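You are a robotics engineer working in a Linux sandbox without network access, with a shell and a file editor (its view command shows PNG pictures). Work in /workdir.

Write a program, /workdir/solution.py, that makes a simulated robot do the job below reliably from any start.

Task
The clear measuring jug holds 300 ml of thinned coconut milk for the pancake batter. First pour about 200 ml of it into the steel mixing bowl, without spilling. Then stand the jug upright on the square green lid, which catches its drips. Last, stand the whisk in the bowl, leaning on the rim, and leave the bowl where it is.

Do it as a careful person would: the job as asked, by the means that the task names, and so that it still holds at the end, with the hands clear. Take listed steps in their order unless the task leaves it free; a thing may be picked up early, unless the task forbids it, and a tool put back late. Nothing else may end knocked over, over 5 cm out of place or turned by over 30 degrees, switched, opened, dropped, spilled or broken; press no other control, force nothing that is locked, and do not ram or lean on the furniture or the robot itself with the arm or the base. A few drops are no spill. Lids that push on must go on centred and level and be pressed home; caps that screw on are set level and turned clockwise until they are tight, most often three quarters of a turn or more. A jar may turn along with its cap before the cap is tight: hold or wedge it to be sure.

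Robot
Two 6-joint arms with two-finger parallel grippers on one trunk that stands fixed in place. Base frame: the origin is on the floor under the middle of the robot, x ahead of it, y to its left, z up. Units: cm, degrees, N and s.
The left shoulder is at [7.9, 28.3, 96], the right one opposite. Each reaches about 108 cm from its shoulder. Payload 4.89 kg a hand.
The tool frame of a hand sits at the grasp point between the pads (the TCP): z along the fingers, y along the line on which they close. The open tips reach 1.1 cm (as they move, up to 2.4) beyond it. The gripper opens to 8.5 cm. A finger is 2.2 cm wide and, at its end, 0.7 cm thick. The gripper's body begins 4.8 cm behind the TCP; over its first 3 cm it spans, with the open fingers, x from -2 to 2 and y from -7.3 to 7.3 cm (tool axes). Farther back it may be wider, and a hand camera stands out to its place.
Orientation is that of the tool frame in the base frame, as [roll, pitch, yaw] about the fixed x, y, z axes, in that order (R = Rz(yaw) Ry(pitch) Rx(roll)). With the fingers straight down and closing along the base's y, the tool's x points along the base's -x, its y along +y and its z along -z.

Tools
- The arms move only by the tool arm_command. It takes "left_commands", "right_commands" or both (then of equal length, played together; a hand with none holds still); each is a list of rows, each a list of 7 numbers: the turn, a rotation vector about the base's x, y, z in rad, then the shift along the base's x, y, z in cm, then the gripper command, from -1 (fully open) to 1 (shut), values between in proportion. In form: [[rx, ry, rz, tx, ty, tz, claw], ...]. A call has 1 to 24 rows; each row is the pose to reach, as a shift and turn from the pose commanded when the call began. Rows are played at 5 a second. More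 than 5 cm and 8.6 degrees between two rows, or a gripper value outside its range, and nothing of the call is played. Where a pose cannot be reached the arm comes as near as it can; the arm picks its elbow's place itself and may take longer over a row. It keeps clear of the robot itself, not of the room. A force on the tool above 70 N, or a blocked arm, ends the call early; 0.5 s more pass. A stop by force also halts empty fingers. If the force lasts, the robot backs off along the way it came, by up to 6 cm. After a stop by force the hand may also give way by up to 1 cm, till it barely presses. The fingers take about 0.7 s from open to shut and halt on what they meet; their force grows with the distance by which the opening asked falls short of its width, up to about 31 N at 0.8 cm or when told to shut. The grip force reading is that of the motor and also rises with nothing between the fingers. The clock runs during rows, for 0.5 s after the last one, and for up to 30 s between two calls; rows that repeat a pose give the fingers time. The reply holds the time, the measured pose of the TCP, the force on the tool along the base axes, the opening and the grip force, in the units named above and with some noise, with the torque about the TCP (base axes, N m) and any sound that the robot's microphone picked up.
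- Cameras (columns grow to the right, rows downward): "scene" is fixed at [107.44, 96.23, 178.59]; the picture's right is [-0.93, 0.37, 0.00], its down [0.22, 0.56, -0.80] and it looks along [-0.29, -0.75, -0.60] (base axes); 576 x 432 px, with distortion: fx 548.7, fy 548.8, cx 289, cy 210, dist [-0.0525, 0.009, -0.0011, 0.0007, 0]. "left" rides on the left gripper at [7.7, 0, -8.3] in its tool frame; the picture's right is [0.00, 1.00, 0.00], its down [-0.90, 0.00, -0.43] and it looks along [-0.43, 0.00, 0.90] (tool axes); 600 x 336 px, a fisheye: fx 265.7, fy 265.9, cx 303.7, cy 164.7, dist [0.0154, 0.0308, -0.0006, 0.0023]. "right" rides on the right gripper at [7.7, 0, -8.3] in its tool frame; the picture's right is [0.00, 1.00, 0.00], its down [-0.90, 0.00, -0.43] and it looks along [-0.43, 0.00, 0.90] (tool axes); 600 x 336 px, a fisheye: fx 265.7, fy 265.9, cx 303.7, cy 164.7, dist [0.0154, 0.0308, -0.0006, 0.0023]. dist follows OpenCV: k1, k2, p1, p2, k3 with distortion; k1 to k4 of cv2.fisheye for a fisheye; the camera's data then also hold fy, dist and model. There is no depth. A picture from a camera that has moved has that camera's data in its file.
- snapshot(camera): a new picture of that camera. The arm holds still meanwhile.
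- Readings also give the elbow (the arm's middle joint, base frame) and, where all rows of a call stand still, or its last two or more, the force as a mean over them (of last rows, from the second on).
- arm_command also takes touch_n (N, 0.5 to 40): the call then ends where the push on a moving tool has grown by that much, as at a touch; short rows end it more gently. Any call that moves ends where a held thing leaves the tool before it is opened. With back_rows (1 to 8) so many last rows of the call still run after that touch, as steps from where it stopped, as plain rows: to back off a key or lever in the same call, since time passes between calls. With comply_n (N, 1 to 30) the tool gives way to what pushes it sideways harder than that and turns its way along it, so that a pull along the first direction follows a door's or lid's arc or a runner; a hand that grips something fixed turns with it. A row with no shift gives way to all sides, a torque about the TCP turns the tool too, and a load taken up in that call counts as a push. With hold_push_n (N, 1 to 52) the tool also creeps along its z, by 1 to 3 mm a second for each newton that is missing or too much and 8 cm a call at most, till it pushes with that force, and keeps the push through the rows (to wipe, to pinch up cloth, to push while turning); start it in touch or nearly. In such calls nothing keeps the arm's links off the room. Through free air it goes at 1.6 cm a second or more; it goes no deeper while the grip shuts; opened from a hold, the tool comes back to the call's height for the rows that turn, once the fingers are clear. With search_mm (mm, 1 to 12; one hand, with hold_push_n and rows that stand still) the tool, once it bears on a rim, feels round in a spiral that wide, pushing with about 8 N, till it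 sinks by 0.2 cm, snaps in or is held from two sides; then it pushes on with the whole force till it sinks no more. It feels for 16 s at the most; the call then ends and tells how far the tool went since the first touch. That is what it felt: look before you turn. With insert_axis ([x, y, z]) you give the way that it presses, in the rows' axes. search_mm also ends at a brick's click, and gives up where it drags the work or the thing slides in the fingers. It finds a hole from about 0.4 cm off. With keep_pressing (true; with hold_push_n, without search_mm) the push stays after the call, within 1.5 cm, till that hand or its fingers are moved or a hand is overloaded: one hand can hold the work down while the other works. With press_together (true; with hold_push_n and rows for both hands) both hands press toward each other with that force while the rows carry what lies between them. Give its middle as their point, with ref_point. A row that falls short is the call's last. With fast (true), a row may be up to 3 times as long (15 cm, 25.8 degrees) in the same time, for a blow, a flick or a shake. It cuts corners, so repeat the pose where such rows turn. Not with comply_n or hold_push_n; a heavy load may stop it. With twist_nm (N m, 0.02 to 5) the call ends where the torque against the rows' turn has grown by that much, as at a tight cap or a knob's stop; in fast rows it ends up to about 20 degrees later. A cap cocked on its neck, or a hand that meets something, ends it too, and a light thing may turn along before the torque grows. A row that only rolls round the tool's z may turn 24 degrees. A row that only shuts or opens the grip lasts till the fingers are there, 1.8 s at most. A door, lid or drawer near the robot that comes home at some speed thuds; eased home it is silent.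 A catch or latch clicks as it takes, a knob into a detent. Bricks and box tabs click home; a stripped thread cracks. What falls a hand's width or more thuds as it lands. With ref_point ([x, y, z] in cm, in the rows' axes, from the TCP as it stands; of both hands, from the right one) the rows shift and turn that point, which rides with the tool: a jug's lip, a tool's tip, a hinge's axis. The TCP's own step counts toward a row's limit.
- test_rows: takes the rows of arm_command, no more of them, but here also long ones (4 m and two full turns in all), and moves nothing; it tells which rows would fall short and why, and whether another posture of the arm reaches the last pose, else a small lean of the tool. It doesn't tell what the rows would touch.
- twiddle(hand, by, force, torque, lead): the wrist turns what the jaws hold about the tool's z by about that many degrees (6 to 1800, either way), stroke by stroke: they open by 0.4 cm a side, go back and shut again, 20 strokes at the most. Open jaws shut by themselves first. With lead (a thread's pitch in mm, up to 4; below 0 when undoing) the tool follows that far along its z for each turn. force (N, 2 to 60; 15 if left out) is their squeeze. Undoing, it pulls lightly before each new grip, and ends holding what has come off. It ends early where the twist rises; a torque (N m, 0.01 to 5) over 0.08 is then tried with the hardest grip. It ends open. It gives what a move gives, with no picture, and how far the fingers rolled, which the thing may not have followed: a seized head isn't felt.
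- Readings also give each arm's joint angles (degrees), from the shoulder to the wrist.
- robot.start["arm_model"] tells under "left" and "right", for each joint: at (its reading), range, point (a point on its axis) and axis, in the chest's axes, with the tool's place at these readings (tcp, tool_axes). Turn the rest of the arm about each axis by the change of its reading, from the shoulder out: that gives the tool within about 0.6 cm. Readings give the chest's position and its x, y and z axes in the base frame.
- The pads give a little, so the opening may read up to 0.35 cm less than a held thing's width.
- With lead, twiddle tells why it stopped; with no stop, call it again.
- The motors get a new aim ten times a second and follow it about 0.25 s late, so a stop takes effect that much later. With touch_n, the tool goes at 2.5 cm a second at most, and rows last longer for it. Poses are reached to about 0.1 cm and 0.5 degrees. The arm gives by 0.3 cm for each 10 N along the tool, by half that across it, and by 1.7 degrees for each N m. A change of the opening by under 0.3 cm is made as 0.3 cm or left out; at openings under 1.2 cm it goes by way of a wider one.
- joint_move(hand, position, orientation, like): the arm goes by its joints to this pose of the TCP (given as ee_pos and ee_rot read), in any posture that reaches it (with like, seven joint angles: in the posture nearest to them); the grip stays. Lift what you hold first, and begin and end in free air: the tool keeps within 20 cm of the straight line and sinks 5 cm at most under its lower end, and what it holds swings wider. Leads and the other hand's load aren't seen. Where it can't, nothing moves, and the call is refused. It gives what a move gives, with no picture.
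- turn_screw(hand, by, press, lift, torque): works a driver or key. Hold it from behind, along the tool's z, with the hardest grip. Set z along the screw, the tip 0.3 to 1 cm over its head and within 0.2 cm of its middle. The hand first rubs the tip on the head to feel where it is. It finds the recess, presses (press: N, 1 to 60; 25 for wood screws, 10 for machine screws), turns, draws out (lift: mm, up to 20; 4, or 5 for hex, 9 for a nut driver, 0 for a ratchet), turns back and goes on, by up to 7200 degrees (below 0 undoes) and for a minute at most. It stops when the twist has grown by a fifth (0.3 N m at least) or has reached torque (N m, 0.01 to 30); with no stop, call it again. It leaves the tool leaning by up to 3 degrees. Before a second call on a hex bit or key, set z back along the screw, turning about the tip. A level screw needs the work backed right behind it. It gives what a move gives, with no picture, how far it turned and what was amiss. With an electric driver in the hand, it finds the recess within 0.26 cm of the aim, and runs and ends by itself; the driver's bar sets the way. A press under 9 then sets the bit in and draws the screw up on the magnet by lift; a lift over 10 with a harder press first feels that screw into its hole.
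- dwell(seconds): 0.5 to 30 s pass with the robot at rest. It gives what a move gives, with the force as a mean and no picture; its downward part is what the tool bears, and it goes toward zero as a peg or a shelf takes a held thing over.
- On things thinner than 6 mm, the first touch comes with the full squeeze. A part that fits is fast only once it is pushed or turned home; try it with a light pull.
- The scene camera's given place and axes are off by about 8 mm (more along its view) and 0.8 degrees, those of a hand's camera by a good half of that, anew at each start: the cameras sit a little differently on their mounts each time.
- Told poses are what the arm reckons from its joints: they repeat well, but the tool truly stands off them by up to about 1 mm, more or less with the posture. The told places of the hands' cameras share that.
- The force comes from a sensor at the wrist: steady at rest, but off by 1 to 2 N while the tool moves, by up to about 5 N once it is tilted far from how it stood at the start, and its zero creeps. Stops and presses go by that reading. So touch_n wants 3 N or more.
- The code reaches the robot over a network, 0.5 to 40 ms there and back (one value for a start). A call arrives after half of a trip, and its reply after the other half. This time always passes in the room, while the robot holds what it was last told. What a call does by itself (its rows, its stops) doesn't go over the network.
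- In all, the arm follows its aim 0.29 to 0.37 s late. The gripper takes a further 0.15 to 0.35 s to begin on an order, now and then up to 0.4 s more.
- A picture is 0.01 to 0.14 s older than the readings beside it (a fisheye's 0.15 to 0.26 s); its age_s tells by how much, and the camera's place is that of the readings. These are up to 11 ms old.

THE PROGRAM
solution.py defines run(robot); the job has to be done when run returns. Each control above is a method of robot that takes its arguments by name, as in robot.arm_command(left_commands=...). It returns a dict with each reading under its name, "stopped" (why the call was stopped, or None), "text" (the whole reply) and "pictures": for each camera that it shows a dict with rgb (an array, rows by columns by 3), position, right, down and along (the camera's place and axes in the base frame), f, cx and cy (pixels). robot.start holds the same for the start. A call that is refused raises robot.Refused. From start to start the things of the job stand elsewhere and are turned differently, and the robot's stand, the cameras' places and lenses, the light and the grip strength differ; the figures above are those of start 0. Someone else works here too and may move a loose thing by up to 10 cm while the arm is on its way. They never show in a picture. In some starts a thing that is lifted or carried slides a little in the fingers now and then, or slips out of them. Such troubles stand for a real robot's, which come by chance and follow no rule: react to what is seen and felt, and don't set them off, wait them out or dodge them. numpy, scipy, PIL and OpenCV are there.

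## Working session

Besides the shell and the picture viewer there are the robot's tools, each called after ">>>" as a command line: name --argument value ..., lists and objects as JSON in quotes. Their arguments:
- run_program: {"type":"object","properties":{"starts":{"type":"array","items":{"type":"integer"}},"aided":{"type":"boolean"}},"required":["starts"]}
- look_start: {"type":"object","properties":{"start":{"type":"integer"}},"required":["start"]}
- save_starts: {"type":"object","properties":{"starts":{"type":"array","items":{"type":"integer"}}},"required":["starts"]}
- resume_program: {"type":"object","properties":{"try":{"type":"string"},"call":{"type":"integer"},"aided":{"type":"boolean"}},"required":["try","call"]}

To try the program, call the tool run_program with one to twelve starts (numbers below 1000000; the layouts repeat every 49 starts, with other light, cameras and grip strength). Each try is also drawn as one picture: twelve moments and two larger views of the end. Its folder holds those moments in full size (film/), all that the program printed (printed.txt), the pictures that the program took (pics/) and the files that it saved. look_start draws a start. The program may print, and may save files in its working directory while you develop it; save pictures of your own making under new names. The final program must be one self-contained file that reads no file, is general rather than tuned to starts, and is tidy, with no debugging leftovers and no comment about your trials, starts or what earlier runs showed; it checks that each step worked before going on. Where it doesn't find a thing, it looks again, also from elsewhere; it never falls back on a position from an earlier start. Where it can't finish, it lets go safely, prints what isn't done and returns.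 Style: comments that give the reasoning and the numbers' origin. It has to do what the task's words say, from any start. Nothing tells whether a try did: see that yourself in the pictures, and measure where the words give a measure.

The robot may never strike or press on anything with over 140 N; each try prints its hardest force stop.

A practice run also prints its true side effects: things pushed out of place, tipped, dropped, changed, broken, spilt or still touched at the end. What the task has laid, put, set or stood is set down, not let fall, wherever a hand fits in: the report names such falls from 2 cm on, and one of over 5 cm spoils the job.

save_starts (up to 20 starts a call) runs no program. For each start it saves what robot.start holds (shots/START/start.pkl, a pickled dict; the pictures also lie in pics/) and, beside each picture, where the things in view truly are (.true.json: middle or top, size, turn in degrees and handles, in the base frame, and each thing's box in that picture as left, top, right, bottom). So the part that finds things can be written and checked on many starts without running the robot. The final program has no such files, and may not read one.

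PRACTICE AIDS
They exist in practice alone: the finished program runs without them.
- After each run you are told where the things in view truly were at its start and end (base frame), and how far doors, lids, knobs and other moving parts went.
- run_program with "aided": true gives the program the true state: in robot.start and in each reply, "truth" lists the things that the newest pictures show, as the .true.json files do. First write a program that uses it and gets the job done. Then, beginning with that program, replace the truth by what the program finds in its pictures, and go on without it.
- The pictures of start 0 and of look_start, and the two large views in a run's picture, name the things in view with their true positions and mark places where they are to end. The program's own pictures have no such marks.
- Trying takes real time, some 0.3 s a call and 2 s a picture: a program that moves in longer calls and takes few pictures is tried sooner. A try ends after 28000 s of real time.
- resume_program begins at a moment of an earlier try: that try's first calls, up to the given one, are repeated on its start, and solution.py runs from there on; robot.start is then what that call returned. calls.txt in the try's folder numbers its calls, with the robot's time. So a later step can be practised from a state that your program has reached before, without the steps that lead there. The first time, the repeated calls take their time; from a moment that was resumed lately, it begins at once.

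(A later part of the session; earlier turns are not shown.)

```bash
cd /workdir; cat src/50_job.py
```

```text
# ---------------------------------------------------------------- the job

# Where the left camera stands, what it looks at, and which way is down in its picture; the right one
# mirrors this. The three survey views differ in slant and roll, which is what shows a camera's errors.
SURVEY = [((56, 22, 126), (74, 20), 0), ((72, 40, 120), (78, 20), -65), ((68, 2, 120), (78, 24), 60)]
LOOKOUT = ((36, 60, 126), (74, 4), -55)
# The opening to come with, and the least and most that it may read round the jug's wall or the whisk's handle.
GRASPS = {"jug": (2.5, 0.2, 1.1), "whisk": (4.5, 1.5, 2.4)}
# The things as upright cylinders along their own x: where, radius, height.
BULK = {"bowl": [(0, BOWL_RIM, BOWL_HEIGHT)], "lid": [(0, 7.0, 1.1)],
        "jug": [(0, 6.7, 12.6), (-8, 1.5, 10.7), (7.5, 1.2, 12.6)],
        "whisk": [(-12, 2, 2.5), (-7, 2, 2.5), (-2, 2, 3), (4, 2.5, 5), (11, 3.5, 5.4)]}
READING_TILTS = (42, 36, 30)  # short of where the full jug begins to run, so it can be read right over the bowl


def same_place(name, a, b):
    turned = abs(wrap(heading_of(a) - heading_of(b))) if name in GRASPS else 0
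    return apart(a, b) < 1.5 and turned < 12


class Job:
    def __init__(self, robot):
        self.arms = [Arm(robot, side) for side in ("left", "right")]
        self.eyes = Eyes(robot)
        self.place = {}  # where each thing last stood or lay
        self.held = self.hold = self.first_grip = None
        self.milk = TOLD_MILK  # what the jug holds now
        self.full = None  # what it held at first

    # ------------------------------------------------------------ looking

    def aim_camera(self, arm, eye, target, down):
        mirror = np.array([1, 1 if arm.side == "left" else -1, 1])
        arm.travel(viewing(eye * mirror, np.r_[target, COUNTER] * mirror, down * mirror[1]), self.obstacles())

    def park(self, arm):
        self.aim_camera(arm, *LOOKOUT)
        arm.open_to(WIDEST)

    def use(self, arm):
        """Only one arm at a time is over the counter; the other watches from the side."""
        self.park(self.other(arm))

    def other(self, arm):
        return self.arms[arm is self.arms[0]]

    def look(self, arm):
        arm.rest()  # a picture is up to 0.26 s old, and the arm must have stood still by then
        return self.eyes.view(arm.side, arm.reading("gripper_width"))

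    def look_from_all_sides(self, arm):
        other = self.other(arm)
        return [self.look(arm), self.eyes.view(other.side, other.reading("gripper_width")), self.eyes.view("scene")]

    def kind(self, name, guess):
        """How a thing has to be looked for, given where it may be."""
        if name == "lid" and self.held == "jug":
            return "half-hidden lid"  # the milk and the arm may block two of the three views
        partner = {"jug": "lid", "lid": "jug"}.get(name)
        if partner in self.place and apart(guess, self.place[partner]) < LID_HALF + JUG_INSIDE:
            return "stacked " + name
        return "leaning whisk" if name == "whisk" and tilt_of(guess) > 20 else name

    def see(self, name, views, guess):
        return self.eyes.see(self.kind(name, guess), views, guess, self.milk)

    def search(self, name, views):
        """The sighting of a thing wherever it is, or None. Its last place comes first, as other things look alike."""
        sighting = self.glance(name, views) if name in self.place else None
        if name == "whisk" and self.whisk_was_at_bowl():
            guesses = [leaning(self.place["bowl"], heading) for heading in HEADINGS]
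            sighting = best_of([sighting] + [self.see(name, views, guess) for guess in guesses])
        if not sighting:
            tries = (self.see(name, views, guess) for guess in self.eyes.guesses(name, views, self.milk))
            sighting = next((seen for seen in tries if seen and shows_in_most(name, views, seen)), None)
        if name == "jug" and sighting:
            return self.see(name, views, facing(views, sighting))
        return sighting

    def survey(self):
        """Find all four things from both hands' stations; what isn't found is looked for from further spots."""
        missing = list(BULK)
        for aside in ([0, 0, 0], [5, -6, -3], [-4, 8, 3]):
            views = []
            for arm in self.arms[::-1]:
                self.use(arm)
                for eye, target, down in SURVEY:
                    self.aim_camera(arm, np.add(eye, aside), np.add(target, aside[:2]), down)
                    views.append(self.look(arm))
            views.append(self.eyes.view("scene"))
            if not self.eyes.errors:
                self.eyes.calibrate(views)
            for name in missing[:]:
                if sighting := self.search(name, views):
                    missing.remove(name)
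                    self.place[name] = sighting.place
                    if name == "jug" and self.full is None:
                        # A millimetre of level is 9 ml, so the stated amount stands unless it is clearly not so.
                        off = milk_volume(sighting.place, sighting.level) - TOLD_MILK
                        self.full = self.milk = TOLD_MILK + off * np.interp(abs(off), [12, 24], [0, 1])
            if not missing:
                return
        raise Lost("could not find the " + " or the ".join(missing))

    def glance(self, name, views):
        """The sighting of a thing at or near its last place, or None."""
        last = self.place[name]
        sighting = self.see(name, views, last)
        if not self.kind(name, last).startswith(("stacked", "leaning")):
            # A thing that was moved may still overlap its old outline, so a better place is always looked for.
            rival = self.see(name, views, self.eyes.guesses(name, views, self.milk, last)[0])
            if rival and (not sighting or rival.score > sighting.score + 0.06):
                sighting = rival
        return sighting

    def confirm(self, arm, *names):
        """Check with an empty hand that things are in their places; if in doubt, survey the counter again."""
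        views = self.look_from_all_sides(arm)
        seen = {name: self.glance(name, views) for name in names}
        if all(now and same_place(name, now.place, self.place[name]) for name, now in seen.items()):
            self.place.update({name: now.place for name, now in seen.items()})
        else:
            self.survey()

    def obstacles(self, *without):
        """The things on the counter as upright cylinders."""
        tops = [(apply(place, [x, 0, height]), radius) for name, place in self.place.items()
                if name not in without and name != self.held for x, radius, height in BULK[name]]
        return [(top[0], top[1], radius, top[2] - COUNTER) for top, radius in tops]

    # ------------------------------------------------------------ taking, carrying and setting down

    def holds(self, grips):
        return [Hold(arm, *grip) for arm in self.arms for grip in grips]

    @property
    def carried(self):
        return self.hold.arm.aim @ np.linalg.inv(self.hold.grip)

    def gripping(self, arm, name):
        _, least, most = GRASPS[name]
        return least < arm.reading("gripper_width") < most

    def take(self, name, taking):
        """Take a thing up. Returns False if a close look shows that it has been moved."""
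        hold, arm, planned = taking.hold, taking.hold.arm, self.place[name]

        def come_near():
            self.use(arm)
            arm.open_to(GRASPS[name][0])
            arm.travel(self.place[name] @ hold.grip @ shift(0, 0, -BACK), self.obstacles())

        come_near()
        self.confirm(arm, name)
        if not same_place(name, planned, self.place[name]):
            return False
        come_near()
        overhead, above, there, back = hold.visits(self.place[name][None], []).paths[0] @ hold.grip
        met = arm.move(there, cm=0.5, touch_n=8)
        if not met:
            arm.open_to(0)
        if met or not self.gripping(arm, name):
            arm.open_to(GRASPS[name][0])
            arm.move(back, cm=2)
            raise Trouble(f"the fingers missed the {name}")
        self.held, self.hold, self.first_grip = name, Hold(arm, hold.grip), hold.grip
        arm.move(above, cm=1.5)
        if not self.check_grip():
            raise Trouble(f"the {name} does not sit well in the fingers")
        arm.move(overhead, cm=3)
        return True

    def feel_grip(self):
        self.hold.arm.rest()
        if not self.gripping(self.hold.arm, self.held):
            raise Trouble(f"the {self.held} slipped out of the fingers")

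    def see_grip(self, kind, volumes):
        """Measure how the jug sits in the fingers now; it may have slid down. Returns the sighting, or None."""
        arm = self.hold.arm
        self.feel_grip()
        views = [self.look(arm)]
        sighting = best_of(self.eyes.see(kind, views, self.carried @ shift(0, 0, -slide), volume, arm.aim)
                           for slide in (0, 1.5) for volume in volumes)
        if sighting:
            self.hold.grip = np.linalg.inv(sighting.place) @ arm.aim
        return sighting

    def check_grip(self):
        """Whether the thing sits well in the fingers.

        Of the whisk the hand's camera only sees the handle. It may droop, but what it is set on turns it back.
        """
        if self.held == "whisk":
            self.feel_grip()
            return True
        return self.see_grip("held jug", [self.milk]) is not None and not self.jug_has_slid()

    def jug_has_slid(self):
        """By more than half of the pads' 4 cm."""
        return self.hold.grip[2, 3] - self.first_grip[2, 3] > 2

    def approach(self, options, aside=0.0):
        """Carry the thing over the best goal that there is a way to, or so far short of it. Returns the goal."""
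        arm, obstacles = self.hold.arm, self.obstacles()
        rise = 4.0 if self.held == "whisk" else 0.0  # the whisk's ends may swing over the jug on its lid
        for overhead, goal in options.ranked()[:40]:
            beside = shift(*(aside * unit((goal - goal @ self.hold.grip)[:3, 3] * [1, 1, 0]))) @ overhead
            stop = beside if arm.model.room(beside @ self.hold.grip, obstacles) > ENOUGH else overhead
            way = self.hold.way(self.carried, stop, rise * (apart(self.carried, stop) > 3), obstacles)
            if way:
                arm.move(*way, cm=3.5, degrees=7)
                return goal
        raise Trouble(f"the {arm.side} arm cannot take the {self.held} there")

    def come_over(self, name, options, aside=0.0):
        """Carry the thing over the bowl or the lid, following that if it has been moved. Returns the goal."""
        for _ in range(3):
            self.approach(options(), aside)
            last, now = self.place[name], self.glance(name, self.look_from_all_sides(self.hold.arm))
            if not now:
                break
            self.place[name] = now.place
            if same_place(name, last, now.place):
                return self.approach(options())
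        raise Trouble(f"the {name} is not where it was")

    def lower(self, goal):
        """Bring the thing down on its place, let go and draw back."""
        arm, name = self.hold.arm, self.held
        arm.move(shift(0, 0, 4) @ goal @ self.hold.grip, cm=3)
        self.check_grip()
        tool = goal @ self.hold.grip
        arm.move(shift(0, 0, 1.2) @ tool, cm=1.5)
        # The jug goes on until it is felt to stand. The bowl is too light to be felt before it gives way.
        arm.move(shift(0, 0, -1.2 if name == "jug" else 0.3) @ tool, cm=0.25, touch_n=4)
        self.place[name] = goal
        self.held = self.hold = None
        arm.open_to(GRASPS[name][0])
        arm.move(arm.aim @ shift(0, 0, -BACK), cm=2)

    def let_go(self):
        """After trouble: put back what is still in the fingers."""
        if not self.held:
            return
        arm, place = self.hold.arm, self.place[self.held]
        arm.rest()
        if not self.gripping(arm, self.held):
            self.place[self.held] = standing(self.carried[:2, 3], heading_of(self.carried))
            self.held = self.hold = None
        elif apart(self.carried, place) < 5:
            self.lower(place)
        else:
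            turns = HEADINGS if self.held == "jug" else np.zeros(1)
            places = np.array([place @ turn("z", angle) for angle in turns])
            self.lower(self.approach(self.hold.visits(places, self.obstacles(), abs(turns) / 10)))

    def stopover(self, holds, onward):
        stops = stopovers(self.place["jug"], [self.place[n] for n in ("bowl", "lid", "whisk")], self.obstacles("jug"))
        return relays(holds, stops, self.place["jug"], onward, self.obstacles("jug"))

    def stand_by_the_way(self, options):
        arm = self.hold.arm
        self.lower(self.approach(options))
        self.confirm(arm, "jug")

    def fetch_jug(self, onward):
        """Take the jug in a hold with which it can go on; if it stands badly for that, first stand it better."""
        wanted = min(ENOUGH, max(later.room.max() for later in onward()))
        for _ in range(6):
            jug, obstacles = self.place["jug"], self.obstacles("jug")
            taking, _ = best_taking(onward(), jug, obstacles)
            if taking.room[0] >= max(wanted, LEAST):
                if self.take("jug", taking):
                    return
                continue
            holds = [hold for hold in self.holds(CARRYING_GRIPS) if hold.visits(jug[None], obstacles).room[0] > LEAST]
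            if not holds:
                break
            taking, later = best_taking(self.stopover(holds, onward()), jug, obstacles)
            if taking.score[0] < HOPELESS:
                break
            if self.take("jug", taking):
                self.stand_by_the_way(later)
                wanted = LEAST
        raise Trouble("neither arm can take the jug there")

    # ------------------------------------------------------------ pouring

    def onto_lid(self, hold):
        return hold.visits(all_round(self.place["lid"], LID_SEAT), self.obstacles("jug", "lid"))

    def pouring(self, holds):
        """The options for pouring, if possible only those from which the lid can be reached as well."""
        def pours():
            return [hold.pours(self.place["bowl"], self.place["jug"], self.obstacles("jug")) for hold in holds]

        through = [option.before(self.onto_lid(option.hold)) for option in pours()]
        return through if max(option.room.max() for option in through) > (LEAST if self.held else 0.5) else pours()

    def tip(self, spot, tilt, degrees=4.0):
        """Tip the jug about its lip to this tilt, by so many degrees a row."""
        now = tilt_of(self.carried)
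        tilts = np.linspace(now, tilt, int(abs(tilt - now) / 4) + 2)[1:]
        self.hold.arm.move(*[spot @ tipped(t) @ self.hold.grip for t in tilts], cm=2, degrees=degrees)

    def read_milk(self, spot, expected):
        """Measure what is in the jug. Tipped, it shows that best: the surface's edges move a millimetre for 3 ml.

        If the milk doesn't stand out clearly, another tilt puts something else behind it.
        """
        sightings = []
        for tilt in READING_TILTS:
            self.tip(spot, tilt)
            sightings.append(self.see_grip("tipped jug", [expected - 25, expected, expected + 25]))
            best = best_of(sightings)
            if best and best.score > 0.42:
                break
        if not best:
            raise Trouble("the milk in the jug cannot be seen")
        return milk_volume(best.place, best.level)

    def pour(self):
        """Pour in portions, measuring what is left after each, since what is too much can't be taken back."""
        self.fetch_jug(lambda: self.pouring(self.holds(POURING_GRIPS)))
        spot = self.come_over("bowl", lambda: self.pouring([self.hold])[0])
        arm = self.hold.arm
        arm.move(spot @ tipped(30) @ self.hold.grip, cm=2)
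        try:
            milk = self.read_milk(spot, self.milk)
            if self.milk < self.full:  # after an interruption
                self.milk = milk
            keep, lag = self.full - TO_POUR, 0.0  # lag: how much further than reckoned the jug has to be tipped
            for _ in range(12):
                if self.has_poured():
                    return
                if self.jug_has_slid():
                    raise Trouble("the jug is sliding out of the fingers")
                bowl = self.glance("bowl", self.look_from_all_sides(arm))
                if bowl and apart(bowl.place, self.place["bowl"]) > 2.5:  # less than that does no harm
                    raise Trouble("the bowl has been moved")
                # A degree of tilt is 13 ml, and the tilt may be off by 4 degrees at first and by 1 later:
                # so 70 ml are held back, then about 20. The last step is made large enough for the milk to run.
                aim = keep + max(0.4 * (self.milk - keep) - 10, -3)
                tilt = min(tilt_leaving(aim) + lag, STEEPEST)
                self.tip(spot, min(tilt_leaving(self.milk) + lag, tilt) - 5)
                self.milk = aim
                self.tip(spot, tilt, degrees=0.7)
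                arm.rest(4)  # until the stream has thinned to a trickle
                tool = arm.aim
                self.milk = self.read_milk(spot, aim)
                # The new look at the grip may tell another tilt for that pour; the lower one errs toward too little.
                lag = min(tilt, tilt_of(tool @ np.linalg.inv(self.hold.grip))) - tilt_leaving(self.milk)
            raise Trouble("the milk does not run as it should")
        finally:
            self.tip(spot, 30)
            arm.move(arm.raised(arm.aim, 4, self.obstacles()))

    def has_poured(self):
        """Less than 8 ml more can't be poured on purpose: that is little over half a degree of tilt."""
        return self.full is not None and self.full - self.milk > TO_POUR - 8

    # ------------------------------------------------------------ the jug and the whisk

    def stand_jug(self):
        def onward():
            return [self.onto_lid(hold) for hold in self.holds(CARRYING_GRIPS)]

        if self.held and self.onto_lid(self.hold).room.max() < LEAST:
            self.stand_by_the_way(self.stopover([self.hold], onward())[0])
        if not self.held:
            self.fetch_jug(onward)
        arm = self.hold.arm
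        # From straight above the milk would hide the lid, so the last look at it is from 9 cm beside.
        self.lower(self.come_over("lid", lambda: self.onto_lid(self.hold), aside=9))
        self.confirm(arm, "jug", "lid")

    def jug_is_on_lid(self):
        """Within 1.2 cm of the middle the foot is borne all round, and the lid's low rim tilts it by 3 degrees."""
        jug = self.place["jug"]
        return self.held != "jug" and apart(jug, self.place["lid"]) < 1.2 and tilt_of(jug) < 7

    def into_bowl(self, hold):
        return hold.visits(np.array([leaning(self.place["bowl"], heading) for heading in HEADINGS]),
                           self.obstacles("bowl", "whisk"))

    def stand_whisk(self):
        taking, _ = best_taking([self.into_bowl(hold) for hold in self.holds(WHISK_GRIPS)],
                                self.place["whisk"], self.obstacles("whisk"))
        if taking.room[0] < LEAST:
            raise Trouble("neither arm can take the whisk to the bowl")
        if self.take("whisk", taking):
            self.lower(self.come_over("bowl", lambda: self.into_bowl(self.hold)))
            self.confirm(taking.hold.arm, "bowl", "whisk")

    def whisk_was_at_bowl(self):
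        """Whether it was last known so near that it may have come to lean in the bowl."""
        return len(self.place) == len(BULK) and apart(self.place["whisk"], self.place["bowl"]) < 1.5 * BOWL_RIM

    def whisk_is_in_bowl(self):
        whisk = self.place["whisk"]
        balloon = whisk @ shift(11, 0, WHISK_RADIUS)
        return self.held != "whisk" and apart(balloon, self.place["bowl"]) < 6 and tilt_of(whisk) > 25

    # ------------------------------------------------------------ all in order

    def undone(self):
        """The steps that remain, going by what was last seen."""
        steps = [("pouring 200 ml into the bowl", self.has_poured, self.pour),
                 ("standing the jug on the lid", self.jug_is_on_lid, self.stand_jug),
                 ("standing the whisk in the bowl", self.whisk_is_in_bowl, self.stand_whisk)]
        return [(text, step) for text, done, step in steps if len(self.place) < len(BULK) or not done()]

    def work(self):
        """Do the next step until none is left. After trouble, put things back, find them anew and go on."""
        in_order = False
        for _ in range(14):
            try:
                if not in_order:
                    self.let_go()
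                    self.survey()
                    in_order = True
                if not self.undone():
                    return
                _, step = self.undone()[0]
                step()
            except Trouble as trouble:
                print(f"Trouble: {trouble}.")
                in_order = False
                if isinstance(trouble, Lost):
                    return

    def withdraw(self):
        self.let_go()
        for arm in sorted(self.arms, key=lambda arm: -arm.aim[0, 3]):  # first the one that is further out
            self.park(arm)


def run(robot):
    job = Job(robot)
    job.work()
    try:
        job.withdraw()
    except Trouble as trouble:
        print(f"Trouble: {trouble}.")
    undone = [text for text, _ in job.undone()]
    print("Not done: " + "; ".join(undone) + "." if undone else f"Done, with {job.full - job.milk:.0f} ml poured.")
```

```bash
cd /workdir; ls runs/033_start504179 runs/033_start504179/pics runs/033_start504179/film | head -150; cat tools/pics.py; for s in 786824 948583; do echo == $s; cat runs/033_start$s/printed.txt; ls runs/033_start$s/film; done
```

```text
runs/033_start504179:
calls.txt
film
film.png
pics
printed.txt
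solution.py

runs/033_start504179/film:
00_0s.png
01_23s.png
02_62s.png
03_83s.png
04_101s.png
05_128s.png
06_165s.png
07_206s.png
08_252s.png
09_282s.png
10_343s.png
11_390s.png

runs/033_start504179/pics:
000_left.json
000_left.png
000_right.json
000_right.png
000_scene.json
000_scene.png
005_right.json
005_right.png
008_right.json
008_right.png
013_right.json
013_right.png
020_left.json
020_left.png
024_left.json
024_left.png
029_left.json
029_left.png
030_scene.json
030_scene.png
038_left.json
038_left.png
039_right.json
039_right.png
040_scene.json
040_scene.png
049_left.json
049_left.png
058_left.json
058_left.png
059_right.json
059_right.png
060_scene.json
060_scene.png
067_left.json
067_left.png
069_left.json
069_left.png
070_right.json
070_right.png
071_scene.json
071_scene.png
080_left.json
080_left.png
082_left.json
082_left.png
083_right.json
083_right.png
084_scene.json
084_scene.png
092_left.json
092_left.png
103_left.json
103_left.png
104_right.json
104_right.png
105_scene.json
105_scene.png
110_left.json
110_left.png
117_left.json
117_left.png
118_right.json
118_right.png
119_scene.json
119_scene.png
126_right.json
126_right.png
129_right.json
129_right.png
134_right.json
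134_right.png
140_left.json
140_left.png
143_left.json
143_left.png
148_left.json
148_left.png
149_scene.json
149_scene.png
158_right.json
158_right.png
159_left.json
159_left.png
160_scene.json
160_scene.png
167_right.json
167_right.png
172_right.json
172_right.png
173_left.json
173_left.png
174_scene.json
174_scene.png
179_right.json
179_right.png
186_right.json
186_right.png
187_left.json
187_left.png
188_scene.json
188_scene.png
198_left.json
198_left.png
199_right.json
199_right.png
200_scene.json
200_scene.png
215_right.json
215_right.png
218_right.json
218_right.png
223_right.json
223_right.png
228_left.json
228_left.png
232_left.json
232_left.png
236_left.json
236_left.png
237_scene.json
237_scene.png
241_left.json
241_left.png
242_right.json
242_right.png
243_scene.json
__name__='x'
exec(open('/workdir/tools/resee.py').read())
exec(open('/workdir/src/40_plan.py').read())
import json
def pics(d,opening=None):
    P={}
    for f in sorted(glob.glob(d+'/pics/*.png')):
        n,c=os.path.basename(f)[:-4].split('_')
        if n=='000': continue
        p=json.load(open(f[:-4]+'.json')); p['rgb']=cv2.imread(f)[...,::-1].copy(); p.setdefault('model','pinhole')
        P[int(n)]=View(c,p,None if c=='scene' else 8.5)
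    V=list(P.values()); E=mounting_errors(V[:7])
    for v in V: v.correct(E[v.name])
    return P
== 786824
Trouble: the left arm stopped: stopped in row 4 (left hand): the held thing left the tool; the commanded pose is now the measured one.
Done, with 198 ml poured.
00_0s.png
01_24s.png
02_63s.png
03_78s.png
04_99s.png
05_122s.png
06_146s.png
07_177s.png
08_204s.png
09_242s.png
10_280s.png
11_315s.png
== 948583
Trouble: the left arm stopped: stopped in row 4 (left hand): the held thing left the tool; the commanded pose is now the measured one.
Trouble: the left arm stopped: stopped in row 4 (left hand): the held thing left the tool; the commanded pose is now the measured one.
Done, with 202 ml poured.
00_0s.png
01_24s.png
02_62s.png
03_82s.png
04_103s.png
05_125s.png
06_150s.png
07_174s.png
08_219s.png
09_272s.png
10_310s.png
11_345s.png
```

```bash
cd /workdir; python3 - <<'E'
import cv2,numpy as np
d='runs/033_start504179/pics/'
names=['103_left','104_right','105_scene','110_left','117_left','118_right','119_scene','143_left','149_scene']
T=[]
for n in names:
    im=cv2.imread(d+n+'.png'); im=cv2.resize(im,(600,int(im.shape[0]*600/im.shape[1])))
    c=np.zeros((450,600,3),np.uint8); c[:im.shape[0]]=im[:450]; cv2.putText(c,n,(5,20),0,.7,(0,0,255),2); T.append(c)
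cv2.imwrite('v/q1.png',np.vstack([np.hstack(T[i:i+3]) for i in (0,3,6)]))
E
cat tools/resee.py
```

```text
exec(open('/workdir/tools/lib.py').read())
def parts(name,views,f):
    out=[]
    for k in range(len(SHAPES[name](f.place,views[0].camera[:3,3],f.level))):
        m=np.concatenate([line_profiles(v,SHAPES[name](f.place,v.camera[:3,3],f.level)[k],np.linspace(-.9,.9,61))[0][:,30] for v in views])
        out.append(m.mean() if len(m) else np.nan)
    return np.array(out)
def terr(v,name,P):
    if NAMES[name] not in v.log['truth']: return np.nan,np.nan
    t=v.log['truth'][NAMES[name]]; c=apply(P,{'jug':[-.63,0,6.25],'whisk':[0,0,2.7],'bowl':[0,0,5.7],'lid':[0,0,.55]}[name]); a=wrap(heading_of(P)-t['yaw']-181*(name=='jug'))
    return np.linalg.norm(c-t['centre']),(0 if name=='bowl' else (a+45)%90-45 if name=='lid' else a)
if __name__=='__main__':
  R=[]
  for d in sys.argv[2:]:
    if not os.path.exists(d+'/sees.pkl'): continue
    V=views=None; import gc; gc.collect(); V=load(d); S=pickle.load(open(d+'/sees.pkl','rb')); E=Eyes(None)
    for s in S:
        if s['tool'] is not None: continue
        views=[V[i] for i in s['views']]; n=s['kind'].split()[-1]
        f=fit(n,views,s['guess'],milk_level(s['guess'],s['milk']),SEEING[s['kind']][0])
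        [v.slopes.cache_clear() for v in V[:views[0].log and s["views"][0]]]; R.append((d,s['kind'],s['views'],f.score,*terr(views[-1],n,f.place),s['milk'],parts(n,views,f),f.place))
  pickle.dump(R,open(sys.argv[1],'wb'))
```

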